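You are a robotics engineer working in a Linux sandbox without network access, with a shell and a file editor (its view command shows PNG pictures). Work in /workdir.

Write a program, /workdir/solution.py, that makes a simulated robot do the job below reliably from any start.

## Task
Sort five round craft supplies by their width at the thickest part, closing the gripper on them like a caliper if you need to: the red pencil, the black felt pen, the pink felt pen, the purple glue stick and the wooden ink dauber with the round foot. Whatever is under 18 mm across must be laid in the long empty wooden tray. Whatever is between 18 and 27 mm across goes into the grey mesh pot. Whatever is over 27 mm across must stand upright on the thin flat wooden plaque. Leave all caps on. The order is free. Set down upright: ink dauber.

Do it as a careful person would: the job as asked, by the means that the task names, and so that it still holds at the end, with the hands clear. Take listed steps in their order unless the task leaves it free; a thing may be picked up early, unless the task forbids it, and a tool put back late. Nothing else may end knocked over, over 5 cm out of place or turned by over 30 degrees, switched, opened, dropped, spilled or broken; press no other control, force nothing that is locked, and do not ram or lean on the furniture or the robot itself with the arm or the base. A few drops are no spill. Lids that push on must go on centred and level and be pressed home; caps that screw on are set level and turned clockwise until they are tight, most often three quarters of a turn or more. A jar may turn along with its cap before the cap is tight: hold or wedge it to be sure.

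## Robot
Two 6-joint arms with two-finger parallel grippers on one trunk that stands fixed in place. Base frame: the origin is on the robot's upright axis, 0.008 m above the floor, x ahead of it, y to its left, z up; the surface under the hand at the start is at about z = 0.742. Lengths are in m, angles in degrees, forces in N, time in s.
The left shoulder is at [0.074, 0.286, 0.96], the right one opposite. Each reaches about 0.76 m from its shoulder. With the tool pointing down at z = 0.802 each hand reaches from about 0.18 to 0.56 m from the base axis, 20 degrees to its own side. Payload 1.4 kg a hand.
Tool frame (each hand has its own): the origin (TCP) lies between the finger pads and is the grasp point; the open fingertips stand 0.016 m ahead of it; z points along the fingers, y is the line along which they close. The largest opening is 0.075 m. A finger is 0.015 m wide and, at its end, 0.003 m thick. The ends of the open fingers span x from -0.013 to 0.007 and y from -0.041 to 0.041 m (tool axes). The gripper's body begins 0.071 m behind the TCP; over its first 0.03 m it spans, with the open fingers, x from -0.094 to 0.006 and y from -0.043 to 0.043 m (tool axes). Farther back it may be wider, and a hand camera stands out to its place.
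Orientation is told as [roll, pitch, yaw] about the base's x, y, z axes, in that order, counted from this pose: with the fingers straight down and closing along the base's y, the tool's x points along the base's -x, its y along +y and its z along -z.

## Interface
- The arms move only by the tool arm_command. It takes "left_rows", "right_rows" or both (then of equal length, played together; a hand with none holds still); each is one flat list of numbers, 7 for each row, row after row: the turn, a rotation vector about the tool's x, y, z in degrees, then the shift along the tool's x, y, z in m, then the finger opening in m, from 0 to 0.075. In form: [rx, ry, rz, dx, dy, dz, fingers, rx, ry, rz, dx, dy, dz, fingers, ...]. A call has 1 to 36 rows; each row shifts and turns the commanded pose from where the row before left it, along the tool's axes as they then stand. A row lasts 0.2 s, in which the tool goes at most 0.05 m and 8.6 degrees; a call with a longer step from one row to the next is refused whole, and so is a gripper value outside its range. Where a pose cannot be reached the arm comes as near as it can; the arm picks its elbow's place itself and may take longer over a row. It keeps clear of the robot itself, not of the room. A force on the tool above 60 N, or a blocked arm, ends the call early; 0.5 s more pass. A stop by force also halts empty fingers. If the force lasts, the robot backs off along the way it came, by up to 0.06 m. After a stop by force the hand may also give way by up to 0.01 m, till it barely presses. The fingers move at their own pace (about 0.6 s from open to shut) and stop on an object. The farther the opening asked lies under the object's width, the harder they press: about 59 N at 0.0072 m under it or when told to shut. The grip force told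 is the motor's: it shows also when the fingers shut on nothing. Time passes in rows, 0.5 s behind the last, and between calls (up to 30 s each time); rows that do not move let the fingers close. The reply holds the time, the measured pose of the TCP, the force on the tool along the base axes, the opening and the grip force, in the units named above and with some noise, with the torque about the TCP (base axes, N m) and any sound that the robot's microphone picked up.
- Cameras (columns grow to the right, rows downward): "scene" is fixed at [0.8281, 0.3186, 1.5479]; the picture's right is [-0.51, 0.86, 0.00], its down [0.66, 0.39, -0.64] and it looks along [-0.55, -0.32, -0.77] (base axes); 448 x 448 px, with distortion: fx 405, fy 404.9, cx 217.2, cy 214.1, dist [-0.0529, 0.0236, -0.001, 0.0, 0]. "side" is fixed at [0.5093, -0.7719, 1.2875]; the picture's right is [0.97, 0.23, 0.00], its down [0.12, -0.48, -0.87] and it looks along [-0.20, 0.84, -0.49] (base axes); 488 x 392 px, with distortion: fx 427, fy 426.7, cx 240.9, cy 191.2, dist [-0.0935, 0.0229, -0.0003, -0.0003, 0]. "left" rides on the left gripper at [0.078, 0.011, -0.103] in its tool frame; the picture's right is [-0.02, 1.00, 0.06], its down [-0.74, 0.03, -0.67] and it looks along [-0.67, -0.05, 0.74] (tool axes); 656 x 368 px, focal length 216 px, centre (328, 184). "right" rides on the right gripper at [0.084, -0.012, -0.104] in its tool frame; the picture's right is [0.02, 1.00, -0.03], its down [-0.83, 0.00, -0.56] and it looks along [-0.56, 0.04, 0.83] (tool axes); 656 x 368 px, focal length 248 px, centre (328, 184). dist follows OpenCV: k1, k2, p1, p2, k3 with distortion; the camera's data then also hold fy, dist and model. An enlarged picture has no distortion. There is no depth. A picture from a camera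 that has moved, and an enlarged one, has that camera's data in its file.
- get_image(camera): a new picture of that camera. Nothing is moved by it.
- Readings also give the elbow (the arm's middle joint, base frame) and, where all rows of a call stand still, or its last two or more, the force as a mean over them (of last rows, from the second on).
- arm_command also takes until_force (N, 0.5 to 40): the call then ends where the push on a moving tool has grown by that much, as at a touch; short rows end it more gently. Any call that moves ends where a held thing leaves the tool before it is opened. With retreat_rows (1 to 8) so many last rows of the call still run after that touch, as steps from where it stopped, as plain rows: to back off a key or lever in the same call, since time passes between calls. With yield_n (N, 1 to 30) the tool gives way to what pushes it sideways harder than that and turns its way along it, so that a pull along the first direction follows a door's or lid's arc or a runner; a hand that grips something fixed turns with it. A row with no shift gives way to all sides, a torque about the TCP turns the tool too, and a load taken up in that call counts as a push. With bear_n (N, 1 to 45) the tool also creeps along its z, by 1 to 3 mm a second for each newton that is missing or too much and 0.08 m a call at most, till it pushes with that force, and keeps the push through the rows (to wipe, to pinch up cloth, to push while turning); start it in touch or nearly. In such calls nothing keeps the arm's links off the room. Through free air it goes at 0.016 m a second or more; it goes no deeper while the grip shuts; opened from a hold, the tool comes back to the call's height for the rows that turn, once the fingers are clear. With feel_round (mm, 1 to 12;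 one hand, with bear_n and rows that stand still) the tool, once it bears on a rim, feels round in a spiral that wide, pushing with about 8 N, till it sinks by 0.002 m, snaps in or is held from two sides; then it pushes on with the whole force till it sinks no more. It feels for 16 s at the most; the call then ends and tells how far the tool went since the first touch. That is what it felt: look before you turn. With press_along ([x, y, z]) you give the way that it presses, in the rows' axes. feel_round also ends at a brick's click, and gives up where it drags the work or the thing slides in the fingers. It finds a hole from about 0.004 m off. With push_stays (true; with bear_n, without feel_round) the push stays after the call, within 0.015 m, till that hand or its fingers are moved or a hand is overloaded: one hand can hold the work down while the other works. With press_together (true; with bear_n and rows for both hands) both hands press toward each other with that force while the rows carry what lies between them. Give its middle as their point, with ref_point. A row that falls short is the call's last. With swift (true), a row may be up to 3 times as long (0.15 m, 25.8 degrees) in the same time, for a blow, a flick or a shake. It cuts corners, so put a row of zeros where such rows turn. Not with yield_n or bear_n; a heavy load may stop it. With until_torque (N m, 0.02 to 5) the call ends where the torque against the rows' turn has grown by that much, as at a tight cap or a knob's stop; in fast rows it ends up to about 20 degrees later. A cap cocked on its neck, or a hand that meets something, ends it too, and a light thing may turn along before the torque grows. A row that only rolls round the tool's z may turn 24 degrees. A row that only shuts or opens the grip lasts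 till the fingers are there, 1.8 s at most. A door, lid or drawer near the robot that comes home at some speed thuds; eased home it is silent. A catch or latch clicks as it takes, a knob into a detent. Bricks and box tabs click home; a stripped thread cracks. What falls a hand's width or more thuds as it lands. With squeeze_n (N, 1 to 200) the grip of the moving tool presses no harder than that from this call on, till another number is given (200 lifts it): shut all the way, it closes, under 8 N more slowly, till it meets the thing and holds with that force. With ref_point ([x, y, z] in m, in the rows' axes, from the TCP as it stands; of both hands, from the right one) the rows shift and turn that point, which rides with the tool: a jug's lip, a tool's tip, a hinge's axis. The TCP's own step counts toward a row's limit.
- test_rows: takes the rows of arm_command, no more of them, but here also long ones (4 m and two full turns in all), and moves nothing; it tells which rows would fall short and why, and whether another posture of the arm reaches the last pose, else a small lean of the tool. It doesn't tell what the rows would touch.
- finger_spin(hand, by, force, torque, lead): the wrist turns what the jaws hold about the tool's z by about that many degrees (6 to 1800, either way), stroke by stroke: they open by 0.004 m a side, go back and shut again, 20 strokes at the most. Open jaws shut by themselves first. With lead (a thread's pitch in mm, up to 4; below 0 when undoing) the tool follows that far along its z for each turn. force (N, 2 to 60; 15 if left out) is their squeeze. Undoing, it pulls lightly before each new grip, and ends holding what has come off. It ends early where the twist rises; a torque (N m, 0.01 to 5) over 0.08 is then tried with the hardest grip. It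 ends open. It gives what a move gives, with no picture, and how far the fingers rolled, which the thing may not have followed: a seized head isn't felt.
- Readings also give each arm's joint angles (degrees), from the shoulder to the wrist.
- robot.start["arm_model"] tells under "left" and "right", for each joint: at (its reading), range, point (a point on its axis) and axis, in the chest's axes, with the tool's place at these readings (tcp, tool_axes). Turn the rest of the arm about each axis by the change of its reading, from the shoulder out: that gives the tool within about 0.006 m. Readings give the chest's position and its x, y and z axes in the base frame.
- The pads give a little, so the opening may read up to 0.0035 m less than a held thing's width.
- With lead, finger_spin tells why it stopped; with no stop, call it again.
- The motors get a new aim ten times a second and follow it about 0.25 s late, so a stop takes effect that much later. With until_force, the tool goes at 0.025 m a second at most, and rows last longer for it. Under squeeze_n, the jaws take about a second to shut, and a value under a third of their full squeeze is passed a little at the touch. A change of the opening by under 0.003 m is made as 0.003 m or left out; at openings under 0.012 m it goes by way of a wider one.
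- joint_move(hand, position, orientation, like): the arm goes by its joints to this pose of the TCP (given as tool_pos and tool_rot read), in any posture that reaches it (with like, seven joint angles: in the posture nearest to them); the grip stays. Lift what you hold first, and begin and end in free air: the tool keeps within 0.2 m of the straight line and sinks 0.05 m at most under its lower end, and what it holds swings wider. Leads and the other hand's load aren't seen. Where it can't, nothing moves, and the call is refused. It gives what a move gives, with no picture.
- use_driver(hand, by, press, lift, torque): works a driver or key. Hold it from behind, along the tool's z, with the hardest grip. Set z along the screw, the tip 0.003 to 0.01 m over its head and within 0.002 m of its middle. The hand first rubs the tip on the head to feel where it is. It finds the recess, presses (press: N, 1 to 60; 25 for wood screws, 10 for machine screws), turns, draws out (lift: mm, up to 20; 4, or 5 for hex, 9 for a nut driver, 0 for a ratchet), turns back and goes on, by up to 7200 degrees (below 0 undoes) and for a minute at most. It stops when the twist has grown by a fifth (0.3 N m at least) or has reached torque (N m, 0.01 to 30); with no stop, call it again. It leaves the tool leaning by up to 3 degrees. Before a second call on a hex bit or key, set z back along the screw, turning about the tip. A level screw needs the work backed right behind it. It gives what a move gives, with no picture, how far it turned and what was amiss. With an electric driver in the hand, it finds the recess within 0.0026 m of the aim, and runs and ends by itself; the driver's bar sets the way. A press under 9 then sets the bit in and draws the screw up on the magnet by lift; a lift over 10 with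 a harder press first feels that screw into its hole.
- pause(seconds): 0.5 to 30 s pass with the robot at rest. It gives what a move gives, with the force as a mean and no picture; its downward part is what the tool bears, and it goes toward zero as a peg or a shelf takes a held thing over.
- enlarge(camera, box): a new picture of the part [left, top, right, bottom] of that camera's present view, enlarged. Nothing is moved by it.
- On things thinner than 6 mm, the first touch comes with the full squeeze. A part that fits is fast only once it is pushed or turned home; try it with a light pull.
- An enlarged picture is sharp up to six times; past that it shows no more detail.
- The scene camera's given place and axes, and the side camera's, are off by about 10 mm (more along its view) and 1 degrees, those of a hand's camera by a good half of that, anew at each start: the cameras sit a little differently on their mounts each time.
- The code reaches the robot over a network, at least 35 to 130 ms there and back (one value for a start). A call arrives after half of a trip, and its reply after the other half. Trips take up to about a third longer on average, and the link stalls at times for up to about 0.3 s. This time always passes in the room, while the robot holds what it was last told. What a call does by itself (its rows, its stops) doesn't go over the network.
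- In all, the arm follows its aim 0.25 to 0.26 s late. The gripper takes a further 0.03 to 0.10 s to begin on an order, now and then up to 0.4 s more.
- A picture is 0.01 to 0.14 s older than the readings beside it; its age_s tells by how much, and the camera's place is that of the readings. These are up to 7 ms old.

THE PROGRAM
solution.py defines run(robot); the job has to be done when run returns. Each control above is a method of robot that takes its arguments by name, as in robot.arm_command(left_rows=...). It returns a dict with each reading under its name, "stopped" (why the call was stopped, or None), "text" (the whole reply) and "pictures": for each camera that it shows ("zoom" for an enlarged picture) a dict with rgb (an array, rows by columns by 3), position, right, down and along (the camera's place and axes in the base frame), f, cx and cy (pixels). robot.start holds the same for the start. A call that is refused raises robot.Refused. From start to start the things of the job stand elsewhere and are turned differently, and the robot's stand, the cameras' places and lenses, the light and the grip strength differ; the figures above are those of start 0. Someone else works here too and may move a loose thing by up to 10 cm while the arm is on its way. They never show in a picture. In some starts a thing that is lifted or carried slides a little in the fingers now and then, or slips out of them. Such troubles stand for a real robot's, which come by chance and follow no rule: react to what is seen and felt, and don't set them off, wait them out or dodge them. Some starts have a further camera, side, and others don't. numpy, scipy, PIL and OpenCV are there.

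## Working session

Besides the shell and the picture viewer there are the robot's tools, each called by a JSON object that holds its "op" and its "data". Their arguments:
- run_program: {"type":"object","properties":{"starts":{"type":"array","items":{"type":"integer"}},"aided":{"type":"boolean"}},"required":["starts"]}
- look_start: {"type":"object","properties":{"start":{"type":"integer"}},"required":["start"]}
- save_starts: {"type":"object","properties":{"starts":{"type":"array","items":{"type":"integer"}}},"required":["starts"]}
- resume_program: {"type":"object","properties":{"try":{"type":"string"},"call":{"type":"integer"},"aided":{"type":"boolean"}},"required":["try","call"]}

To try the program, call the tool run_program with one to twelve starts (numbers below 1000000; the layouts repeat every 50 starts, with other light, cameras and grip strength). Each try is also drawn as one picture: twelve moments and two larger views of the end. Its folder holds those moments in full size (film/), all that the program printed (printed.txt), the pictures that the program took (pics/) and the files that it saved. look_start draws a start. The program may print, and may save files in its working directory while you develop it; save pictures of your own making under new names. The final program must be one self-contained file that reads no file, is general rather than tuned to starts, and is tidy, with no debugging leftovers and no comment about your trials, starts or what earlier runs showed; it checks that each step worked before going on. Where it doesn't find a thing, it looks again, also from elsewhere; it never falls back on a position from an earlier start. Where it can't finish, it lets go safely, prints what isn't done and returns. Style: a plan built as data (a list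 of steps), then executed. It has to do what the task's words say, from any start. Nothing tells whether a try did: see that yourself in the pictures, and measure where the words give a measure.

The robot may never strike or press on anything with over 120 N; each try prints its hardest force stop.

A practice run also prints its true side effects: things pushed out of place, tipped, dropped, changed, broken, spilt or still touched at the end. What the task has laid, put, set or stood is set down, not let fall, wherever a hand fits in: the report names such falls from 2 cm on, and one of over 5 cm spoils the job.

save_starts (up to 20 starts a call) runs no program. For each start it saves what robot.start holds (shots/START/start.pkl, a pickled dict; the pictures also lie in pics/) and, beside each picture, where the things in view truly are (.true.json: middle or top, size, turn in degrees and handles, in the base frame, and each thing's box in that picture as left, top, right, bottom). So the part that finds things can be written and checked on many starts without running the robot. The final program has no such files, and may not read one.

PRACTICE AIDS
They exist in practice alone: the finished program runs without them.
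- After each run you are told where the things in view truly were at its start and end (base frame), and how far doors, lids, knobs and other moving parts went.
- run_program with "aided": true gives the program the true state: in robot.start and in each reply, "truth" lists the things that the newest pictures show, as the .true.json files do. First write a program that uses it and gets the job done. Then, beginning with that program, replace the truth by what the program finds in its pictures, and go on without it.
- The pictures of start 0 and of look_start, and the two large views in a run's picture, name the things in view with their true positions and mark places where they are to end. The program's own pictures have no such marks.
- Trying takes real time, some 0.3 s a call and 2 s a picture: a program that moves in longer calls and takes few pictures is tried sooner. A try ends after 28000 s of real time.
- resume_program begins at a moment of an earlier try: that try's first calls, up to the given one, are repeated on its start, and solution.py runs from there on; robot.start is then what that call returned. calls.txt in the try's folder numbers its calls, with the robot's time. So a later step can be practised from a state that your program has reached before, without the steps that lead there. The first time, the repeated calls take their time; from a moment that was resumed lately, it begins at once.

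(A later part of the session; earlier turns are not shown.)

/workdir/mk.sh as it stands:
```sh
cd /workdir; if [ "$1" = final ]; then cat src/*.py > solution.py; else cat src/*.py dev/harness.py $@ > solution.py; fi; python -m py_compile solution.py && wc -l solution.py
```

```bash
cd /workdir && cat src/g_plan.py src/h_job.py
```

```text
# --------------------------------------------------------------------------- choosing grasps and releases

@dataclass
class Move:
    arm: Arm
    tool: callable          # gives the pose from what is known at the moment
    opening: float
    dip: float              # over how much of the way down it must already be in line
    cost: float


class Room:
    """Tells how much room a hand, and what it holds, has among the other things."""
    PLENTY = 0.03
    BAR_EDGE = block((105, 125, 145, 165), range(-450, 451, 6), (820, 838))

    def __init__(self, world, leave_out=None):
        self.table = world.table()
        self.points = np.vstack([np.zeros((0, 3))] + [thing.shape().place(thing.skin) for thing in world.known()
                                                      if thing is not leave_out])
        self.hulls = {}

    def pieces(self, arm, opening):
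        if (arm, opening) not in self.hulls:
            parts = finger_parts(opening) + [HAND_BODY, WRIST, arm.camera_body]
            self.hulls[arm, opening] = [(part, np.unique(ConvexHull(part).equations.round(6), axis=0)) for part in parts]
        return self.hulls[arm, opening]

    def for_hand(self, arm, tool, opening):
        near = self.points[(self.points[:, 2] > tool.p[2] - 0.07) & (np.sum((self.points - tool.p)**2, axis=1) < 0.06)]
        near, room = tool.inverse().apply(near), self.PLENTY
        for part, faces in self.pieces(arm, opening):
            close = near[np.all((near > part.min(axis=0) - room) & (near < part.max(axis=0) + room), axis=1)]
            room = (close @ faces[:, :3].T + faces[:, 3]).max(axis=1).min(initial=room)
            room = min(room, tool.apply(part[part[:, 2] < -0.02])[:, 2].min(initial=np.inf) - self.table)
        return room

    def for_thing(self, thing, pose):
        x, y, z = pose.inverse().apply(np.vstack([self.points, self.BAR_EDGE])).T
        beyond = np.maximum(np.hypot(x, y) - thing.width / 2, np.abs(z - thing.length / 2) - thing.length / 2)
        return beyond.min(initial=self.PLENTY)

    @staticmethod
    def cost(room):
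        return np.inf if room < -0.004 else (max(0.0, 0.016 - room) / 0.006) ** 2


class Planner:
    """Finds how to take one thing so that it can also be set down."""
    YAWS = np.radians([0, -20, 20, -40, 40, -60, 60, -80, 80, -100, 100])
    LANES = ((-0.034, 0), (0.034, 0), (0, 1.2), (-0.017, 3), (0.017, 3), (-0.044, 2), (0.044, 2))

    def __init__(self, world, thing, failures):
        self.world, self.thing, self.room = world, thing, Room(world, thing)
        self.failures = failures    # arms and poses that did not work out
        self.stands = STANDING in thing.kind.postures

    def grasp_pose(self, yaw, tilt, station):
        """The pads on the thing's axis at station; yaw counts from a lying thing's own direction."""
        pose = self.thing.pose
        point, overlap = pose.apply(UP * station), 0.01
        if posture_of(pose) == LYING:
            yaw += yaw_of(pose.R[:, 2])
            free = point[2] - self.world.surface(point)[2] - 0.0064 * abs(np.sin(tilt))
            overlap = np.clip(free / np.cos(tilt), 0.001, overlap)
        axes = tool_axes(yaw, tilt)
        return Pose(point - axes[:, 2] * (TIP - overlap), axes)

    def release_pose(self, hold, base, offset, yaw, rise):
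        """The thing with its axis risen by rise, its lowest point at offset from the base."""
        hold, base = hold(), base()
        tilt = wrapped(rise - np.arctan2(-hold.R[2, 2], -hold.R[0, 2]))
        tool = Pose(np.zeros(3), tool_axes(yaw + yaw_of(base.R[:, 0]), tilt))
        points = (tool @ hold).apply(self.thing.skin * self.thing.stretch)
        return tool.shifted(base.apply(offset) - np.r_[points.mean(axis=0)[:2], points[:, 2].min()])

    def grasps(self, arm):
        """Groups of grasps; those of one group leave the thing in the hand in the same way."""
        thing, middle = self.thing, self.thing.length / 2
        yaw_groups, stations = [(0,), (np.pi,)], [(thing.length - 0.01, 0)]
        if not self.stands:
            tilts, stations = (0, -10, 10, -20, 20, 30), [(middle, 0), (middle - 0.018, 2), (middle + 0.018, 2)]
        elif posture_of(thing.pose) == STANDING:
            tilts, yaw_groups = (10, 0, 20, 30, -10, 40, 50, 60), [arm.linkage.heading(thing.middle) + self.YAWS]
        else:
            tilts = (0, -10, 10, -18, 20, -25, 30, 40, 48)
            stations += [(0.016, 3)] if destination(thing.width) == POT else []
        for yaws, tilt, (station, off_centre) in product(yaw_groups, tilts, stations):
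            cost = off_centre + ((tilt - tilts[0]) / (40 if self.stands else 12)) ** 2
            yield [Move(arm, partial(self.grasp_pose, yaw, tilt * DEG, station), thing.width + spare, 0.02, cost + tight)
                   for yaw in yaws for spare, tight in ((0.02, 0), (0.01, 1))]

    def releases(self, arm, hold, target):
        """Ways to set the thing down on the target, which is a thing, or None for the bare table."""
        def move(base, offset, yaw, rise, dip, cost):
            pose = partial(self.release_pose, hold, base, np.array(offset), yaw, rise * DEG)
            return Move(arm, pose, self.thing.width + 0.008, dip, cost)

        def level(point):
            return Pose(point, turn(UP * arm.linkage.heading(point)))

        leans = ((90, 0), (82, 3), (98, 3), (76, 7), (104, 7))
        if target is None:
            rises = leans[:3] + ((0, 6), (180, 6)) if self.stands else ((0, 0), (180, 0))
            return [move(partial(level, spot), (0, 0, 0), 0, rise, 0.01, cost + 20 * np.hypot(spot[0] - 0.4, spot[1]))
                    for spot, (rise, cost) in product(self.free_spots(), rises)]
        floor = FLOOR_HEIGHT[target.name]
        if target.name == TRAY:
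            return [move(lambda: target.pose, (0, lane, floor), yaw, rise, 0.012, cost)
                    for (lane, cost), yaw, rise in product(self.LANES, (0, np.pi), (0, 180))]
        if target.name == PLAQUE:
            return [move(lambda: level(target.pose.p), (0, 0, floor), yaw, rise, 0.005, cost)
                    for (rise, cost), yaw in product(leans, self.YAWS)]
        upended = 180 * (hold().inverse().p[2] < self.thing.length / 2)
        return [move(lambda: level(target.pose.p), turn(UP * yaw) @ (ahead, 0, floor + drop), yaw, 90 + lean + upended,
                     target.length - drop, 0.2 * abs(lean) + 250 * drop + 50 * abs(ahead))
                for lean, yaw, ahead, drop in product((0, -10, 10, -20, 20, -28, 28), self.YAWS[:9], (0, -0.01, 0.01),
                                                      (0, 0.005, 0.01, 0.016, 0.03)) if abs(lean) < 15 or not ahead]

    def free_spots(self):
        """Spots on the bare table, between the things on it."""
        places = [thing.middle for thing in self.world.known() if not thing.carrier]
        spots = [self.world.surface((one + other + third) / 3) for one, other, third in combinations(places, 3)]
        return [spot for spot in spots if spot[2] <= self.world.table()]

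    def cheapest(self, moves, hold=None, limit=np.inf):
        """The best of the moves once reach and room are counted in, if it costs less than limit."""
        best = None
        for move in sorted(moves, key=lambda one: one.cost):
            if move.cost >= limit:
                break
            tool = move.tool()
            slack = min(move.arm.slack(tool), move.arm.slack(tool.shifted(UP * (move.dip + 0.01)))) if tool.R[2, 2] < -0.2 else -1
            if slack < 4 * DEG:
                continue
            move.cost += 3 * ramp(slack, 15 * DEG, 3 * DEG) ** 2 + 0.3 * tool.R[:, 1].dot(unit(tool.p - move.arm.linkage.foot)) ** 2
            move.cost += sum(4 for arm, pose in self.failures
                             if arm is move.arm and np.linalg.norm(pose.twist_to(tool) / slack_of(30, 18)) < 1)
            if move.cost < limit and hold:
                move.cost += Room.cost(self.room.for_thing(self.thing, tool @ hold()) + 0.003)
            if move.cost < limit:
                move.cost += Room.cost(self.room.for_hand(move.arm, tool, move.opening))
            if move.cost < limit:
                best, limit = move, move.cost
        return best

    def best_release(self, arm, hold, target, limit=np.inf):
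        return self.cheapest(self.releases(arm, hold, target), hold, limit)

    def best_grasp(self, target):
        grasps = [self.cheapest(alike) for arm in self.world.arms.values() for alike in self.grasps(arm)]
        best, limit = None, 30.0
        for grasp in sorted(filter(None, grasps), key=lambda one: one.cost):
            hold = grasp.tool().inverse() @ self.thing.pose
            release = self.best_release(grasp.arm, lambda: hold, target, limit - grasp.cost)
            if release:
                grasp.cost += release.cost
                best, limit = grasp, grasp.cost
        return best


# --------------------------------------------------------------------------- the steps

@dataclass(frozen=True)
class Step:
    action: str
    supplies: tuple = ()


class Job:
    PARKED = (0.25, 0.48, 0.97, 20, 0)
    LOOKOUTS = ((0.3, 0.2, 0.95, -15, -8), (0.33, 0.05, 0.95, 40, 0), (0.42, 0.33, 0.96, -85, 0),
                (0.46, 0.12, 0.97, -20, 10))
    SQUEEZE = 25
    ROUNDS = 5

    def __init__(self, robot):
        self.world = World(robot)
        self.things, self.arms = self.world.things, self.world.arms
        self.parked = set()
        self.attempt, self.failures = [], []

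    def target(self, thing):
        return self.things[destination(thing.width)]

    def travel(self, arm, goal):
        """Goes up, across and down, as low as the things on the way allow."""
        for other in self.arms.values():
            if other is not arm:
                self.park(other)
        self.parked.discard(arm)
        load = next((thing for thing in self.things.values() if thing.carrier is arm), None)
        start, room = arm.tool(), Room(self.world, load)
        hold = load and start.inverse() @ load.pose
        height = max(start.p[2], goal.p[2], 0 if load else room.table + 0.15)

        def room_at(pose):
            return min(room.for_hand(arm, pose, max(arm.opening, arm.gap)), room.for_thing(load, pose @ hold) if load else 1)

        while True:
            ends = [pose.shifted(UP * (height - pose.p[2])) for pose in (start, goal)]
            way = arm.path(*ends, 0.015)
            places = np.array([pose.p for pose in way])
            needed = np.min([room_at(end) + 0.25 * np.linalg.norm(places - end.p, axis=1) for end in ends], axis=0)
            if height > room.table + 0.24 or np.all(np.clip(needed - 0.005, 0.002, 0.022) < list(map(room_at, way))):
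                return arm.move(*ends, goal)
            height += 0.015

    def park(self, arm):
        if arm not in self.parked:
            tool = arm.tool()
            arm.move(tool.shifted(UP * max(0, self.world.table() + 0.19 - tool.p[2])), arm.station(*self.PARKED))
            self.parked.add(arm)

    def look_around(self, wanted, least=0):
        """Looks from more and more places until the wanted things are well seen."""
        outlooks = [(self.arms[hand], lookout) for lookout in self.LOOKOUTS for hand in HANDS]
        for count, (arm, lookout) in enumerate(outlooks):
            if count >= least and all(thing.trust > 1.2 for thing in wanted):
                return
            if count == 0:
                self.clear_hands()
                for camera in self.world.fixed:
                    self.world.look(camera)
            arm.opening = arm.opening and 0.03
            self.travel(arm, arm.station(*lookout))
            self.world.look(arm.hand)

    def approach(self, move, thing, watched):
        """Comes down on a pose, looking on the way; false if what it depends on has moved or gone."""
        def room_at(pose):
            return Room(self.world, thing).for_hand(arm, pose, move.opening)

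        arm, planned = move.arm, move.tool()
        above, needed = planned.shifted(UP * (move.dip + (0.03 if thing.carrier else 0.08))), room_at(planned)
        self.attempt = [(arm, planned)]
        self.travel(arm, above)
        for height, tries in ((move.dip + 0.01, 1), (0, 1), (0, 3)):
            self.world.look(arm.hand)
            if (watched and (watched.trust < 1 or watched.in_pot)
                    or np.linalg.norm(planned.twist_to(move.tool()) / slack_of(15, 12)) > 1
                    or room_at(move.tool()) < min(needed, 0.01) - 0.006):
                arm.move(above, step=0.012)
                return False
            arm.ease_to(move.tool().shifted(UP * height), tries)
        return True

    def in_place(self, thing):
        target = self.target(thing)
        if thing.carrier or min(thing.trust, target.trust) < 1:
            return False
        if thing.in_pot or target.name == POT:
            return thing.in_pot
        ends = target.pose.inverse().apply(thing.pose.apply(np.outer([0, thing.length], UP)))
        margins = target.skin.max(axis=0)[:2] - np.abs(ends[:, :2])
        if target.name == TRAY:
            return margins.min() > 0
        return thing.pose.R[2, 2] > 0.97 and margins[0].min() > 0.4 * thing.width

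    def unsorted(self):
        return [name for name in SUPPLIES if not self.in_place(self.things[name])]

    def best_grasp(self, thing, target):
        seen = thing.anchor and thing.trust > 1 and (target is None or target.trust > 1)
        return Planner(self.world, thing, self.failures).best_grasp(target) if seen else None

    def plan(self):
        """The steps for all that is not in its place yet, the easiest thing first."""
        def effort(name):
            grasp = self.best_grasp(self.things[name], self.target(self.things[name]))
            return grasp.cost if grasp else np.inf

        return [Step(action, (name,)) for name in sorted(self.unsorted(), key=effort)
                for action in ("pick", "measure", "lift", "place", "check")]

    def execute(self, plan):
        """Runs the steps; when one fails, the hands let go and the other steps for that supply are left out."""
        failed = set()
        for step in plan:
            if failed.isdisjoint(step.supplies):
                try:
                    getattr(self, step.action)(*map(self.things.get, step.supplies))
                except (Trouble, self.world.robot.Refused) as trouble:
                    print(step.action, *step.supplies, "failed:", trouble)
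                    failed.update(step.supplies)
                    self.attempt, self.failures = [], self.failures + self.attempt
                    if step.action != "let_go":
                        self.execute([Step("let_go")])

    def survey(self):
        for thing in self.things.values():
            thing.trust = min(thing.trust, 0.6)
        self.look_around(self.things.values(), least=2)

    def pick(self, thing):
        for _ in range(4):
            self.look_around([thing, self.target(thing)])
            if self.in_place(thing) or min(thing.trust, self.target(thing).trust) < 1:
                raise Trouble("it is in its place already" if self.in_place(thing) else "it or its place is not found")
            grasp = self.best_grasp(thing, self.target(thing)) or self.best_grasp(thing, None)
            if not grasp:
                raise Trouble("no hand can take it there")
            grasp.arm.opening = grasp.opening
            if self.approach(grasp, thing, thing):
                break
        else:
            raise Trouble("it does not stay where it was seen")
        arm = grasp.arm
        arm.set_fingers(0, squeeze_n=self.SQUEEZE)
        hold = arm.tool().inverse() @ thing.pose
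        axes = turn(np.cross(hold.R[:, 2], unit(hold.R[:, 2] * [1, 0, 1]))) @ hold.R
        thing.put(arm.tool() @ Pose(hold.p * [1, 0, 1], axes), slack_of(np.array([1, 0.7, 1]), 1.5), arm)

    def measure(self, thing):
        """Reads the fingers like a caliper, and joins that with the width that the pictures gave."""
        gap, size = thing.carrier.gap, thing.unknowns[6:7]
        if abs(gap - thing.kind.grip * thing.width) > 0.0045:
            raise Trouble("the fingers did not close on it")
        self.world.belief.update(lambda x: (thing.kind.grip * thing.kind.width * np.exp(x[size]) - gap) / 0.001, size)
        print(f"{thing.name}: {thing.width * 1000:.1f} mm across, belongs to the {destination(thing.width)}")

    def lift(self, thing):
        arm = thing.carrier
        under_bar = max(0.0, BAR_LIMIT[0] - thing.shape().place(thing.skin)[:, 0].min())
        arm.move(arm.tool().shifted(UP * 0.022), arm.tool().shifted([under_bar, 0, 0.03]), step=0.01)
        self.world.look(arm.hand)
        if arm.gap < 0.4 * thing.kind.grip * thing.width:
            raise Trouble("it did not come along")

    def place(self, thing):
        self.set_down(thing, self.target(thing))

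    def set_down(self, thing, target):
        arm = thing.carrier
        for _ in range(4):
            if target and target.trust < 1:
                self.look_around([target])
            release = Planner(self.world, thing, self.failures).best_release(arm, lambda: arm.tool().inverse() @ thing.pose, target)
            if not release:
                raise Trouble("there is no room to set it down")
            if self.approach(release, thing, target):
                break
        else:
            raise Trouble("its place does not stay where it was seen")
        self.release(thing, release.opening)
        if target and target.name == POT:
            thing.stow()

    def release(self, thing, opening):
        arm = thing.carrier
        self.world.lay(thing, thing.pose, slack_of(np.array([5, 5, 0.5]), np.array([0.5, 0.5, 4])))
        thing.trust = min(thing.trust, 0.7)
        arm.set_fingers(max(opening, arm.gap + 0.008))
        arm.move(arm.tool().shifted(UP * 0.08), step=0.012)

    def check(self, thing):
        for arm in set(self.arms.values()) - self.parked:
            self.world.look(arm.hand)
        self.look_around([thing, self.target(thing)])
        if not self.in_place(thing):
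            raise Trouble("it is not seen in its place")

    def let_go(self):
        """Sets what is still held on the bare table, and takes note of what has been lost."""
        for thing in self.things.values():
            if thing.carrier and thing.carrier.gap < 0.003:
                thing.trust = 0.0
                self.release(thing, 0.03)
            elif thing.carrier and thing.shape().place(thing.skin)[:, 2].min() < self.world.table() + 0.008:
                self.release(thing, thing.width + 0.012)
            elif thing.carrier:
                self.set_down(thing, None)

    def clear_hands(self):
        for arm in self.arms.values():
            self.park(arm)


def run(robot):
    job = Job(robot)
    job.execute([Step("survey")])
    for _ in range(Job.ROUNDS):
        if job.unsorted():
            job.execute(job.plan() + [Step("survey")])
    job.execute([Step("let_go"), Step("clear_hands")])
    print("Not done: " + ", ".join(job.unsorted()) if job.unsorted() else "All five supplies are sorted.")
```

```bash
cd /workdir && cat dev/harness.py dev/s.sh dev/ed.py; ls dev; ls runs | tail -12
```

```text
# ===================== development harness (not part of the final program)
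import pickle as _pk, time as _t, traceback as _tb
_LOG=[];_OUT=[None];_EV=[];_DR=[];_ST={'truth':{},'t':0,'n':0}
def _p(*a): print(*a,file=_OUT[0],flush=True)
_TN={'pencil tray':TRAY,'wooden plaque':PLAQUE,'pen pot':POT,PENCIL:PENCIL,PINK_PEN:PINK_PEN,BLACK_PEN:BLACK_PEN,GLUE:GLUE,DAUBER:DAUBER}
def _v(a,k=1000,d=0): return ','.join(f'{x*k:.{d}f}' for x in a)
def _plain(o): return {k:(('P',v.p,v.R) if isinstance(v,Pose) else ('A',v.hand) if isinstance(v,Arm) else v) for k,v in vars(o).items() if isinstance(v,(Pose,Arm,float,int,bool,type(None),np.floating,np.bool_)) or k in('slopes','home')}
def _snap(w): return dict(x=w.belief.x.copy(),P=w.belief.P.copy(),whites=dict(w.whites),things={n:_plain(t) for n,t in w.things.items()},arms={h:_plain(a) for h,a in w.arms.items()})
class _Rob:
    def __init__(s,r): s.r=r;s.start=r.start;s.Refused=r.Refused
    def __getattr__(s,k):
        def call(**kw):
            r=getattr(s.r,k)(**kw);_ST['n']+=1
            for t in r.get('truth') or []:
                if 'centre' in t and t['name'] in _TN: _ST['truth'][_TN[t['name']]]=t
            if k=='arm_command':
                h='left' if 'left_rows' in kw else 'right';_ST['t']=r['time_s']
                extra=[l for l in r['text'].split('\n') if any(q in l for q in('reach','sound','heard','thud','click','left the','slip'))]
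                _p(f"    #{_ST['n']} {r['time_s']:.0f}s {h[0]} n{len(kw[h+'_rows'])//7} p {_v(r[h+'_tool_pos'],d=1)} r {_v(r[h+'_tool_rot'],1)} F {_v(r.get(h+'_mean force') or r[h+'_force'],1)} g {r[h+'_grip_width']*1000:.1f}/{r[h+'_grasp_force']:.0f}",*(extra or [r['stopped'] or '']))
            return r
        return call
def _wrap(cls,name):
    def deco(f):
        old=getattr(cls,name);g=lambda *a,**k:f(old,*a,**k);g.__name__=name;setattr(cls,name,g)
    return deco
@_wrap(Finder,'fit')
def _(old,f,*a,**k):
    m=old(f,*a,**k);_ST.setdefault('m',[]).append(m);return m
@_wrap(World,'track')
def _(old,w,v,t):
    _ST['m']=[];q=old(w,v,t)
    if _ST['m'] and v.noise<1:
        m=max(_ST['m'],key=lambda m:m.quality);_EV.append(f'{t.name[:4].strip()}:{m.quality*100:.0f}/{m.shown*100:.0f}'+('' if m.quality>.5 else '!'));_DR.append((m.edges.pixels,(0,255,0) if m.quality>.5 else (0,0,255)))
    return q
@_wrap(World,'search')
def _(old,w,v,t,*q):
    a=t.anchor;_ST['m']=[];old(w,v,t,*q);_EV.append(f'?{t.name[:4].strip()}'+str(sorted([int(m.quality*100) for m in _ST['m'] if m.shown>.55])[::-1][:2]).replace(' ','')+('*' if t.anchor is not a else ''))
@_wrap(World,'learn')
def _(old,w,*a):
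    r=old(w,*a)
    if not r: _EV.append('GATE')
    return r
def _picture(w,v):
    im=np.ascontiguousarray(np.clip(v.rgb*190,0,255).astype('u1')[:,:,::-1])
    for px,col in [(v.outline(t.shape()).pixels,(255,0,0)) for t in w.known()]+_DR:
        for u in px[v.inside(px)].round().astype(int): im[u[1],u[0]]=col
    return im
@_wrap(World,'digest')
def _(old,w,cam,pic):
    sn=_snap(w);_EV.clear();_DR.clear();t0=_t.process_time();v=old(w,cam,pic);T=_ST['truth'];_ST['truth']={}
    _LOG.append((cam,{**pic,'rgb':cv2.imencode('.png',pic['rgb'])[1]},sn,T))
    if vars(w).get('last_pot'): _EV.append('inpot '+_v(w.last_pot,1e4,1));w.last_pot=None
    _p(f'  [{len(_LOG)-1}] {cam} {_t.process_time()-t0:.1f}s',*_EV)
    def e(t):
        c=np.array(T[t.name]['centre']);m=t.middle
        if t.name==GLUE: m=t.pose.apply(UP*t.length*.45)
        if 'felt' in t.name: y=(T[t.name]['yaw']-90)*DEG;c=c+.003*np.array([np.cos(y),np.sin(y),0])
        return f"{t.name[:4].strip()} {_v(m-c)}"+(f" HELD tilt {np.degrees(np.arccos(t.pose.R[2,2])):.0f}/{T[t.name]['tilt']} foot {T[t.name]['foot_top_z'][0]} in {_v(t.carrier.tool().inverse().apply(t.middle),d=1)}" if t.carrier else '')
    if T: _p('       err',f'table {w.table():.4f}',' | '.join(e(t) for t in w.known() if t.name in T))
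    im=_picture(w,v);cv2.putText(im,str(len(_LOG)-1),(4,16),0,.6,(0,0,255),2);cv2.imwrite(f'v{len(_LOG)-1:03d}.png',im)
    return v
@_wrap(Job,'approach')
def _(old,j,m,*a,**k):
    t=m.tool();_p(f"  approach {m.arm.hand} {_v(t.p)} yaw {np.degrees(yaw_of(t.R[:,1]))-90:.0f} tilt {np.degrees(np.arctan2(-t.R[2,0],-t.R[2,2])):.0f} open {m.opening*1000:.0f} dip {m.dip*1000:.0f} cost {m.cost:.1f}");r=old(j,m,*a,**k)
    _p('  ->',r,_v(m.tool().twist_to(m.arm.tool())/slack_of(1,1),1,1));return r
for _n in ('survey','pick','measure','lift','place','check','let_go'):
    if hasattr(Job,_n):
        @_wrap(Job,_n)
        def _(old,j,*a,n=_n):
            _p('STEP',n,*[x.name for x in a],f'cpu {_t.process_time():.0f}')
            try: return old(j,*a)
            except Trouble as e: _p('TROUBLE',n,*[x.name for x in a],e);raise
_run=run
import builtins as _b
def print(*a,**k):
    if 'file' in k: _b.print(*a,**k)
    else: _p('PRINT',*a)
def run(robot):
    _OUT[0]=open('out.txt','w')
    try: _run(_Rob(robot))
    except Exception: _p('CRASH',_tb.format_exc());_b.print('CRASH')
    _p('END',_ST['n'],_ST['t'])
    _pk.dump(({k:v for k,v in dict(robot.start).items()},_LOG),open('log.pkl','wb'))
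# summary of the latest (or given) run
cd /workdir/runs; r=${1:-$(ls | tail -1 | cut -c1-3)}
for d in $(ls -d ${r}_start* | sort -t t -k3 -n); do echo "== $d $(grep '^    #' $d/out.txt | tail -1 | awk '{print $1,$2}') $(grep -o 'glue stick: [0-9.]*' $d/out.txt| head -1)"; grep -n -E "TROUBLE|CRASH|Error|PRINT Not|thud|-> False" $d/out.txt | cut -c1-${2:-170} | head -${3:-8}; done
def edit(p,*pairs):
    p='/workdir/'+p;s=open(p).read()
    for a,b in pairs:
        if isinstance(a,tuple): i=s.index(a[0]);a=s[i:s.index(a[1],i)] if a[1] else s[i:]
        assert a in s,(p,a)
        s=s.replace(a,b)
    open(p,'w').write(s)
a.png
b.png
bar.py
base0.py
c.py
colstat.py
ed.py
err.pkl
err.py
err2.py
err3.py
err4.py
err5.py
explore2.py
explore3.py
fingers.py
harness.py
lib.py
ls.py
m.py
m2.png
m_right.png
m_scene.png
mont.py
mounts.pkl
off1.py
off2.py
off3.py
pnp0.py
pnp1.py
q.py
s.sh
t1.py
t10.py
t2.py
t3.py
t4.py
t5.py
t6.py
t7.py
t8.py
t9.py
v.py
x1.py
011_start6
011_start7
011_start8
011_start9
012_start12
012_start13
012_start14
012_start15
012_start16
012_start17
012_start18
012_start19
```

```bash
cd /workdir && sh mk.sh
```

```text
1483 solution.py
```

{"op": "run_program", "data": {"starts": [20,21,22,23,24,25,26,27], "aided": true}}

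```text
start 20: the program ran to its end; ended at 212 s after 122 calls; force stops 0; side effects: none; picture: runs/013_start20/film.png
truly, at the start (base frame, m): black felt pen middle [0.328, 0.185, 0.76], turned -96.0 degrees; pencil tray top [0.389, 0.037, 0.757], turned -17.0 degrees; pink felt pen middle [0.286, -0.102, 0.76], turned -96.0 degrees; red pencil middle [0.313, -0.316, 0.758], turned -79.0 degrees; ink dauber middle [0.37, -0.323, 0.787], turned 133.0 degrees; plaque 2 face top [0.51, -0.348, 0.758], turned 6.0 degrees; glue stick middle [0.421, -0.233, 0.791], turned -81.0 degrees; pen pot top [0.532, -0.184, 0.758], turned 126.0 degrees; glue stick cap middle [0.421, -0.233, 0.825], turned -81.0 degrees; black felt pen cap middle [0.278, 0.19, 0.76], turned -96.0 degrees; pink felt pen cap middle [0.235, -0.097, 0.76], turned -96.0 degrees; pen pot middle [0.532, -0.184, 0.8], turned 126.0 degrees; wooden plaque middle [0.51, -0.348, 0.756], turned 6.0 degrees; crumpled pink paper ball middle [0.482, -0.449, 0.767], turned -92.0 degrees; pencil tray middle [0.389, 0.037, 0.76], turned -17.0 degrees; rubber stamp middle [0.616, -0.391, 0.791], turned -119.0 degrees
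truly, at the end (base frame, m): black felt pen middle [0.401, 0.068, 0.763], turned -107.0 degrees; pencil tray top [0.388, 0.037, 0.757], turned -17.0 degrees; pink felt pen middle [0.382, 0.003, 0.763], turned -107.0 degrees; red pencil middle [0.386, 0.036, 0.761], turned 164.0 degrees; ink dauber middle [0.509, -0.348, 0.791], turned 131.0 degrees; plaque 2 face top [0.51, -0.348, 0.758], turned 6.0 degrees; glue stick middle [0.532, -0.185, 0.794], turned -77.0 degrees; pen pot top [0.532, -0.184, 0.758], turned 126.0 degrees; crumpled pink paper ball middle [0.482, -0.449, 0.767], turned -92.0 degrees; wooden plaque middle [0.51, -0.348, 0.756], turned 6.0 degrees; rubber stamp middle [0.616, -0.391, 0.791], turned -119.0 degrees; crumpled green paper ball middle [0.61, 0.608, 0.768], turned -96.0 degrees; glue stick cap middle [0.532, -0.185, 0.829], turned -77.0 degrees; pen pot middle [0.532, -0.184, 0.8], turned 126.0 degrees
truly, parts that move: ink pad lid turns from 0 (shut) to 120 (open) degrees: -0 at the start, -0 to -0 on the way, -0 at the end; sharpener crank turns from 0 (shut) to 360 (open) degrees: 0 at the start, 0 to 0 on the way, 0 at the end

start 21: the program ran to its end; ended at 221 s after 123 calls; force stops 0; side effects: none; picture: runs/013_start21/film.png
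truly, at the start (base frame, m): black felt pen middle [0.328, 0.185, 0.763], turned -97.0 degrees; pencil tray top [0.395, 0.025, 0.76], turned -7.0 degrees; pink felt pen middle [0.282, -0.101, 0.763], turned -97.0 degrees; red pencil middle [0.362, -0.259, 0.761], turned 173.0 degrees; ink dauber middle [0.433, -0.317, 0.79], turned -49.0 degrees; plaque 2 face top [0.548, -0.295, 0.761], turned -118.0 degrees; glue stick middle [0.416, -0.21, 0.799], turned -80.0 degrees; pen pot top [0.539, -0.159, 0.761], turned 3.0 degrees; glue stick cap middle [0.416, -0.21, 0.838], turned -80.0 degrees; wooden plaque middle [0.548, -0.295, 0.759], turned -118.0 degrees; black felt pen cap middle [0.277, 0.191, 0.763], turned -97.0 degrees; pen pot middle [0.539, -0.159, 0.805], turned 3.0 degrees; crumpled pink paper ball middle [0.53, -0.459, 0.77], turned -118.0 degrees; rubber stamp middle [0.641, -0.368, 0.794], turned -48.0 degrees; pink felt pen cap middle [0.232, -0.095, 0.763], turned -97.0 degrees; pencil tray middle [0.395, 0.025, 0.763], turned -7.0 degrees
truly, at the end (base frame, m): black felt pen middle [0.402, 0.058, 0.766], turned -97.0 degrees; pencil tray top [0.395, 0.025, 0.76], turned -7.0 degrees; pink felt pen middle [0.394, -0.01, 0.766], turned -97.0 degrees; red pencil middle [0.392, 0.024, 0.764], turned 174.0 degrees; ink dauber middle [0.549, -0.294, 0.794], turned -46.0 degrees; plaque 2 face top [0.548, -0.295, 0.761], turned -118.0 degrees; glue stick middle [0.541, -0.16, 0.803], turned -78.0 degrees; pen pot top [0.539, -0.159, 0.761], turned 3.0 degrees; crumpled pink paper ball middle [0.53, -0.459, 0.77], turned -118.0 degrees; wooden plaque middle [0.548, -0.295, 0.759], turned -118.0 degrees; crumpled green paper ball middle [0.613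, 0.606, 0.77], turned -97.0 degrees; rubber stamp middle [0.641, -0.368, 0.794], turned -48.0 degrees; glue stick cap middle [0.541, -0.16, 0.842], turned -78.0 degrees; sharpener crank middle [0.667, -0.525, 0.811], turned to 0.0 degrees (shut 0.0, open 360.0)
truly, parts that move: ink pad lid turns from 0 (shut) to 120 (open) degrees: -0 at the start, -0 to -0 on the way, -0 at the end; sharpener crank turns from 0 (shut) to 360 (open) degrees: 0 at the start, 0 to 0 on the way, 0 at the end

start 22: the program ran to its end; ended at 242 s after 127 calls; force stops 0; side effects: none; picture: runs/013_start22/film.png
truly, at the start (base frame, m): black felt pen middle [0.317, 0.214, 0.753], turned -89.0 degrees; pencil tray top [0.382, 0.076, 0.75], turned -82.0 degrees; pink felt pen middle [0.31, -0.076, 0.753], turned -89.0 degrees; red pencil middle [0.354, -0.211, 0.751], turned -60.0 degrees; ink dauber middle [0.467, -0.182, 0.78], turned -154.0 degrees; plaque 2 face top [0.578, -0.189, 0.751], turned -98.0 degrees; glue stick middle [0.499, -0.299, 0.789], turned -104.0 degrees; pen pot top [0.581, -0.056, 0.752], turned -166.0 degrees; glue stick cap middle [0.499, -0.299, 0.827], turned -104.0 degrees; black felt pen cap middle [0.266, 0.214, 0.753], turned -89.0 degrees; crumpled pink paper ball middle [0.588, -0.403, 0.76], turned -50.0 degrees; wooden plaque middle [0.578, -0.189, 0.749], turned -98.0 degrees; pencil tray middle [0.382, 0.076, 0.753], turned -82.0 degrees; pink felt pen cap middle [0.259, -0.076, 0.753], turned -89.0 degrees; lilac blossom paper middle [0.669, 0.358, 0.749], its own corners [[0.704, 0.434, 0.747], [0.706, 0.284, 0.747], [0.706, 0.284, 0.748], [0.704, 0.434, 0.748]], 51% lying open; rubber stamp middle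 [0.69, -0.285, 0.784], turned -128.0 degrees
truly, at the end (base frame, m): black felt pen middle [0.348, 0.073, 0.756], turned -173.0 degrees; pencil tray top [0.382, 0.077, 0.75], turned -82.0 degrees; pink felt pen middle [0.415, 0.08, 0.756], turned -173.0 degrees; red pencil middle [0.383, 0.072, 0.754], turned -81.0 degrees; ink dauber middle [0.578, -0.189, 0.784], turned -157.0 degrees; plaque 2 face top [0.578, -0.189, 0.751], turned -98.0 degrees; glue stick middle [0.589, -0.055, 0.793], turned -80.0 degrees; pen pot top [0.581, -0.056, 0.752], turned -166.0 degrees; crumpled pink paper ball middle [0.588, -0.403, 0.76], turned -50.0 degrees; black felt pen cap middle [0.341, 0.123, 0.756], turned -173.0 degrees; pink felt pen cap middle [0.409, 0.13, 0.756], turned -173.0 degrees; cotton swab middle [0.641, 0.527, 0.783], turned -99.0 degrees; cotton swab middle [0.644, 0.527, 0.783], turned 20.0 degrees; cotton swab middle [0.644, 0.533, 0.783], turned 15.0 degrees; cotton swab middle [0.648, 0.522, 0.783], turned -7.0 degrees; cotton swab middle [0.652, 0.521, 0.787], turned 18.0 degrees
truly, parts that move: ink pad lid turns from 0 (shut) to 120 (open) degrees: -0 at the start, -0 to -0 on the way, -0 at the end

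start 23: the program ran to its end; ended at 197 s after 114 calls; force stops 0; side effects: none; picture: runs/013_start23/film.png
truly, at the start (base frame, m): black felt pen middle [0.251, 0.294, 0.764], turned -86.0 degrees; pencil tray top [0.315, 0.133, 0.761], turned 144.0 degrees; pink felt pen middle [0.26, 0.004, 0.764], turned -86.0 degrees; red pencil middle [0.289, -0.092, 0.761], turned 46.0 degrees; ink dauber middle [0.376, -0.24, 0.79], turned -32.0 degrees; plaque 2 face top [0.538, -0.146, 0.762], turned 26.0 degrees; glue stick middle [0.438, -0.054, 0.799], turned -81.0 degrees; pen pot top [0.526, 0.02, 0.761], turned 66.0 degrees; crumpled pink paper ball middle [0.548, -0.301, 0.771], turned -99.0 degrees; bone folder middle [0.521, 0.206, 0.761], turned -29.0 degrees; pencil tray middle [0.315, 0.133, 0.764], turned 144.0 degrees; black felt pen cap middle [0.201, 0.291, 0.764], turned -86.0 degrees; rubber stamp middle [0.608, -0.237, 0.795], turned -102.0 degrees; wooden plaque middle [0.538, -0.146, 0.76], turned 26.0 degrees; glue stick cap middle [0.438, -0.054, 0.837], turned -81.0 degrees; lilac blossom paper middle [0.596, 0.456, 0.759], its own corners [[0.627, 0.533, 0.758], [0.637, 0.384, 0.758], [0.637, 0.384, 0.758], [0.627, 0.533, 0.758]], 51% lying open
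truly, at the end (base frame, m): black felt pen middle [0.317, 0.132, 0.767], turned -126.0 degrees; pencil tray top [0.315, 0.133, 0.761], turned 144.0 degrees; pink felt pen middle [0.335, 0.16, 0.767], turned -126.0 degrees; red pencil middle [0.295, 0.107, 0.764], turned -36.0 degrees; ink dauber middle [0.539, -0.146, 0.794], turned -25.0 degrees; plaque 2 face top [0.538, -0.146, 0.762], turned 26.0 degrees; glue stick middle [0.523, 0.02, 0.802], turned -70.0 degrees; pen pot top [0.526, 0.02, 0.761], turned 66.0 degrees; pink felt pen cap middle [0.294, 0.19, 0.767], turned -126.0 degrees; black felt pen cap middle [0.276, 0.162, 0.767], turned -126.0 degrees; crumpled pink paper ball middle [0.548, -0.301, 0.771], turned -99.0 degrees; lilac blossom paper middle [0.596, 0.456, 0.759], its own corners [[0.627, 0.533, 0.758], [0.637, 0.384, 0.758], [0.637, 0.384, 0.758], [0.627, 0.533, 0.758]], 51% lying open; pencil tray middle [0.315, 0.133, 0.764], turned 144.0 degrees; bone folder middle [0.521, 0.206, 0.761], turned -29.0 degrees
truly, parts that move: sharpener crank turns from 0 (shut) to 360 (open) degrees: 0 at the start, 0 to 0 on the way, 0 at the end; ink pad lid turns from 0 (shut) to 120 (open) degrees: -0 at the start, -0 to -0 on the way, -0 at the end

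start 24: the program ran to its end; ended at 230 s after 123 calls; force stops 0; side effects: none; picture: runs/013_start24/film.png
truly, at the start (base frame, m): black felt pen middle [0.291, 0.271, 0.754], turned -96.0 degrees; pencil tray top [0.306, 0.09, 0.751], turned 158.0 degrees; pink felt pen middle [0.25, -0.016, 0.754], turned -96.0 degrees; red pencil middle [0.273, -0.094, 0.751], turned -159.0 degrees; ink dauber middle [0.301, -0.242, 0.78], turned -94.0 degrees; plaque 2 face top [0.542, -0.14, 0.752], turned 85.0 degrees; glue stick middle [0.386, -0.131, 0.789], turned -78.0 degrees; pen pot top [0.527, -0.034, 0.752], turned 2.0 degrees; crumpled pink paper ball middle [0.425, -0.307, 0.762], turned -113.0 degrees; glue stick cap middle [0.386, -0.131, 0.827], turned -78.0 degrees; rubber stamp middle [0.538, -0.327, 0.785], turned -119.0 degrees; black felt pen cap middle [0.241, 0.277, 0.754], turned -96.0 degrees; wooden plaque middle [0.542, -0.14, 0.75], turned 85.0 degrees; pencil tray middle [0.306, 0.09, 0.754], turned 158.0 degrees; shavings tray middle [0.633, -0.384, 0.773], turned -96.0 degrees; bone folder middle [0.542, 0.075, 0.751], turned -17.0 degrees
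truly, at the end (base frame, m): black felt pen middle [0.32, 0.121, 0.757], turned -112.0 degrees; pencil tray top [0.305, 0.09, 0.751], turned 158.0 degrees; pink felt pen middle [0.31, 0.089, 0.757], turned -112.0 degrees; red pencil middle [0.291, 0.059, 0.754], turned 158.0 degrees; ink dauber middle [0.542, -0.14, 0.784], turned -89.0 degrees; plaque 2 face top [0.542, -0.14, 0.752], turned 85.0 degrees; glue stick middle [0.528, -0.034, 0.792], turned -76.0 degrees; pen pot top [0.527, -0.034, 0.752], turned 2.0 degrees; crumpled pink paper ball middle [0.425, -0.307, 0.762], turned -113.0 degrees; crumpled green paper ball middle [0.517, 0.66, 0.761], turned -49.0 degrees; rubber stamp middle [0.538, -0.327, 0.785], turned -119.0 degrees; black felt pen cap middle [0.273, 0.14, 0.757], turned -112.0 degrees; pink felt pen cap middle [0.263, 0.108, 0.757], turned -112.0 degrees; shavings tray middle [0.633, -0.384, 0.773], turned -96.0 degrees; pencil tray middle [0.305, 0.09, 0.754], turned 158.0 degrees
truly, parts that move: ink pad lid turns from 0 (shut) to 120 (open) degrees: -0 at the start, -0 to -0 on the way, -0 at the end; sharpener crank turns from 0 (shut) to 360 (open) degrees: 0 at the start, 0 to 0 on the way, 0 at the end

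start 25: the program ran to its end; ended at 217 s after 121 calls; force stops 0; side effects: none; picture: runs/013_start25/film.png
truly, at the start (base frame, m): black felt pen middle [0.251, 0.262, 0.755], turned -90.0 degrees; pencil tray top [0.305, 0.13, 0.752], turned 170.0 degrees; pink felt pen middle [0.243, -0.028, 0.755], turned -90.0 degrees; red pencil middle [0.288, -0.23, 0.752], turned -168.0 degrees; ink dauber middle [0.394, -0.266, 0.781], turned 165.0 degrees; plaque 2 face top [0.502, -0.187, 0.753], turned 28.0 degrees; glue stick middle [0.418, -0.12, 0.791], turned -95.0 degrees; pen pot top [0.528, -0.08, 0.753], turned -105.0 degrees; crumpled pink paper ball middle [0.518, -0.297, 0.762], turned -126.0 degrees; glue stick cap middle [0.418, -0.12, 0.831], turned -95.0 degrees; wooden plaque middle [0.502, -0.187, 0.751], turned 28.0 degrees; pencil tray middle [0.305, 0.13, 0.755], turned 170.0 degrees; rubber stamp middle [0.602, -0.275, 0.786], turned -72.0 degrees; black felt pen cap middle [0.201, 0.261, 0.755], turned -90.0 degrees; lilac blossom paper middle [0.605, 0.404, 0.75], its own corners [[0.64, 0.479, 0.749], [0.641, 0.329, 0.749], [0.641, 0.329, 0.749], [0.64, 0.479, 0.749]], 51% lying open; pen pot middle [0.528, -0.08, 0.798], turned -105.0 degrees
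truly, at the end (base frame, m): black felt pen middle [0.312, 0.162, 0.758], turned -100.0 degrees; pencil tray top [0.304, 0.126, 0.752], turned 170.0 degrees; pink felt pen middle [0.301, 0.092, 0.758], turned -100.0 degrees; red pencil middle [0.303, 0.124, 0.755], turned 171.0 degrees; ink dauber middle [0.501, -0.185, 0.785], turned 174.0 degrees; plaque 2 face top [0.502, -0.187, 0.753], turned 28.0 degrees; glue stick middle [0.529, -0.078, 0.795], turned -116.0 degrees; pen pot top [0.528, -0.08, 0.753], turned -105.0 degrees; black felt pen cap middle [0.262, 0.17, 0.758], turned -100.0 degrees; crumpled pink paper ball middle [0.518, -0.297, 0.762], turned -126.0 degrees; pencil tray middle [0.304, 0.126, 0.755], turned 170.0 degrees; lilac blossom paper middle [0.605, 0.404, 0.75], its own corners [[0.64, 0.479, 0.749], [0.641, 0.329, 0.749], [0.641, 0.329, 0.749], [0.64, 0.479, 0.749]], 51% lying open; cotton swab middle [0.612, 0.614, 0.784], turned -106.0 degrees; pink felt pen cap middle [0.251, 0.101, 0.758], turned -100.0 degrees; cotton swab middle [0.615, 0.614, 0.784], turned 12.0 degrees; cotton swab middle [0.618, 0.609, 0.785], turned -15.0 degrees
truly, parts that move: ink pad lid turns from 0 (shut) to 120 (open) degrees: -0 at the start, -0 to -0 on the way, -0 at the end; sharpener crank turns from 0 (shut) to 360 (open) degrees: 0 at the start, 0 to 0 on the way, 0 at the end

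start 26: the program ran to its end; ended at 217 s after 124 calls; force stops 0; side effects: none; picture: runs/013_start26/film.png
truly, at the start (base frame, m): black felt pen middle [0.29, 0.291, 0.756], turned -93.0 degrees; pencil tray top [0.384, 0.144, 0.753], turned 179.0 degrees; pink felt pen middle [0.266, 0.002, 0.756], turned -93.0 degrees; red pencil middle [0.31, -0.124, 0.753], turned -35.0 degrees; ink dauber middle [0.379, -0.205, 0.782], turned 36.0 degrees; plaque 2 face top [0.475, -0.175, 0.754], turned -82.0 degrees; glue stick middle [0.399, -0.089, 0.79], turned -76.0 degrees; pen pot top [0.498, -0.025, 0.753], turned 87.0 degrees; glue stick cap middle [0.399, -0.089, 0.828], turned -76.0 degrees; black felt pen cap middle [0.239, 0.294, 0.756], turned -93.0 degrees; pencil tray middle [0.384, 0.144, 0.756], turned 179.0 degrees; wooden plaque middle [0.475, -0.175, 0.752], turned -82.0 degrees; pink felt pen cap middle [0.215, 0.005, 0.756], turned -93.0 degrees; pen pot middle [0.498, -0.025, 0.796], turned 87.0 degrees; crumpled pink paper ball middle [0.492, -0.315, 0.764], turned -139.0 degrees; rubber stamp middle [0.6, -0.268, 0.787], turned -68.0 degrees
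truly, at the end (base frame, m): black felt pen middle [0.385, 0.11, 0.759], turned -91.0 degrees; pencil tray top [0.384, 0.144, 0.753], turned 179.0 degrees; pink felt pen middle [0.387, 0.177, 0.759], turned -91.0 degrees; red pencil middle [0.383, 0.143, 0.756], turned -1.0 degrees; ink dauber middle [0.476, -0.176, 0.786], turned 36.0 degrees; plaque 2 face top [0.475, -0.175, 0.754], turned -82.0 degrees; glue stick middle [0.499, -0.025, 0.794], turned -95.0 degrees; pen pot top [0.498, -0.025, 0.753], turned 87.0 degrees; crumpled pink paper ball middle [0.492, -0.315, 0.764], turned -139.0 degrees; pink felt pen cap middle [0.336, 0.178, 0.759], turned -91.0 degrees; pencil tray middle [0.384, 0.144, 0.756], turned 179.0 degrees; black felt pen cap middle [0.334, 0.111, 0.759], turned -91.0 degrees; wooden plaque middle [0.475, -0.175, 0.752], turned -82.0 degrees; crumpled green paper ball middle [0.544, 0.732, 0.763], turned -93.0 degrees
truly, parts that move: ink pad lid turns from 0 (shut) to 120 (open) degrees: -0 at the start, -0 to -0 on the way, -0 at the end

start 27: the program ran to its end; ended at 234 s after 125 calls; force stops 0; side effects: none; picture: runs/013_start27/film.png
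truly, at the start (base frame, m): black felt pen middle [0.251, 0.303, 0.764], turned -90.0 degrees; pencil tray top [0.284, 0.153, 0.761], turned 47.0 degrees; pink felt pen middle [0.241, 0.013, 0.764], turned -90.0 degrees; red pencil middle [0.305, -0.129, 0.762], turned -95.0 degrees; ink dauber middle [0.351, -0.132, 0.791], turned 167.0 degrees; plaque 2 face top [0.427, -0.145, 0.762], turned -60.0 degrees; glue stick middle [0.415, -0.055, 0.799], turned -87.0 degrees; pen pot top [0.514, 0.043, 0.762], turned -76.0 degrees; crumpled pink paper ball middle [0.448, -0.284, 0.771], turned -44.0 degrees; wooden plaque middle [0.427, -0.145, 0.76], turned -60.0 degrees; bone folder middle [0.507, 0.168, 0.761], turned -27.0 degrees; rubber stamp middle [0.585, -0.265, 0.795], turned -105.0 degrees; pencil tray middle [0.284, 0.153, 0.764], turned 47.0 degrees; black felt pen cap middle [0.2, 0.303, 0.764], turned -90.0 degrees; glue stick cap middle [0.415, -0.055, 0.837], turned -87.0 degrees; lilac blossom paper middle [0.605, 0.443, 0.76], its own corners [[0.642, 0.518, 0.758], [0.641, 0.368, 0.758], [0.641, 0.368, 0.759], [0.641, 0.518, 0.759]], 51% lying open
truly, at the end (base frame, m): black felt pen middle [0.258, 0.179, 0.767], turned -44.0 degrees; pencil tray top [0.284, 0.153, 0.761], turned 47.0 degrees; pink felt pen middle [0.308, 0.132, 0.767], turned -43.0 degrees; red pencil middle [0.282, 0.151, 0.765], turned 47.0 degrees; ink dauber middle [0.427, -0.145, 0.795], turned 161.0 degrees; plaque 2 face top [0.427, -0.145, 0.762], turned -60.0 degrees; glue stick middle [0.525, 0.04, 0.803], turned -52.0 degrees; pen pot top [0.514, 0.043, 0.762], turned -76.0 degrees; crumpled pink paper ball middle [0.448, -0.284, 0.771], turned -44.0 degrees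; pencil tray middle [0.284, 0.153, 0.764], turned 47.0 degrees; black felt pen cap middle [0.223, 0.142, 0.767], turned -44.0 degrees; cotton swab middle [0.591, 0.605, 0.793], turned -147.0 degrees; cotton swab middle [0.597, 0.593, 0.792], turned -139.0 degrees; cotton swab middle [0.6, 0.598, 0.79], turned -99.0 degrees; lilac blossom paper middle [0.605, 0.443, 0.76], its own corners [[0.642, 0.518, 0.758], [0.641, 0.368, 0.758], [0.641, 0.368, 0.759], [0.641, 0.518, 0.759]], 51% lying open; crumpled green paper ball middle [0.484, 0.755, 0.771], turned -90.0 degrees
truly, parts that move: sharpener crank turns from 0 (shut) to 360 (open) degrees: 0 at the start, 0 to 0 on the way, 0 at the end; ink pad lid turns from 0 (shut) to 120 (open) degrees: -0 at the start, -0 to -0 on the way, -0 at the end
```

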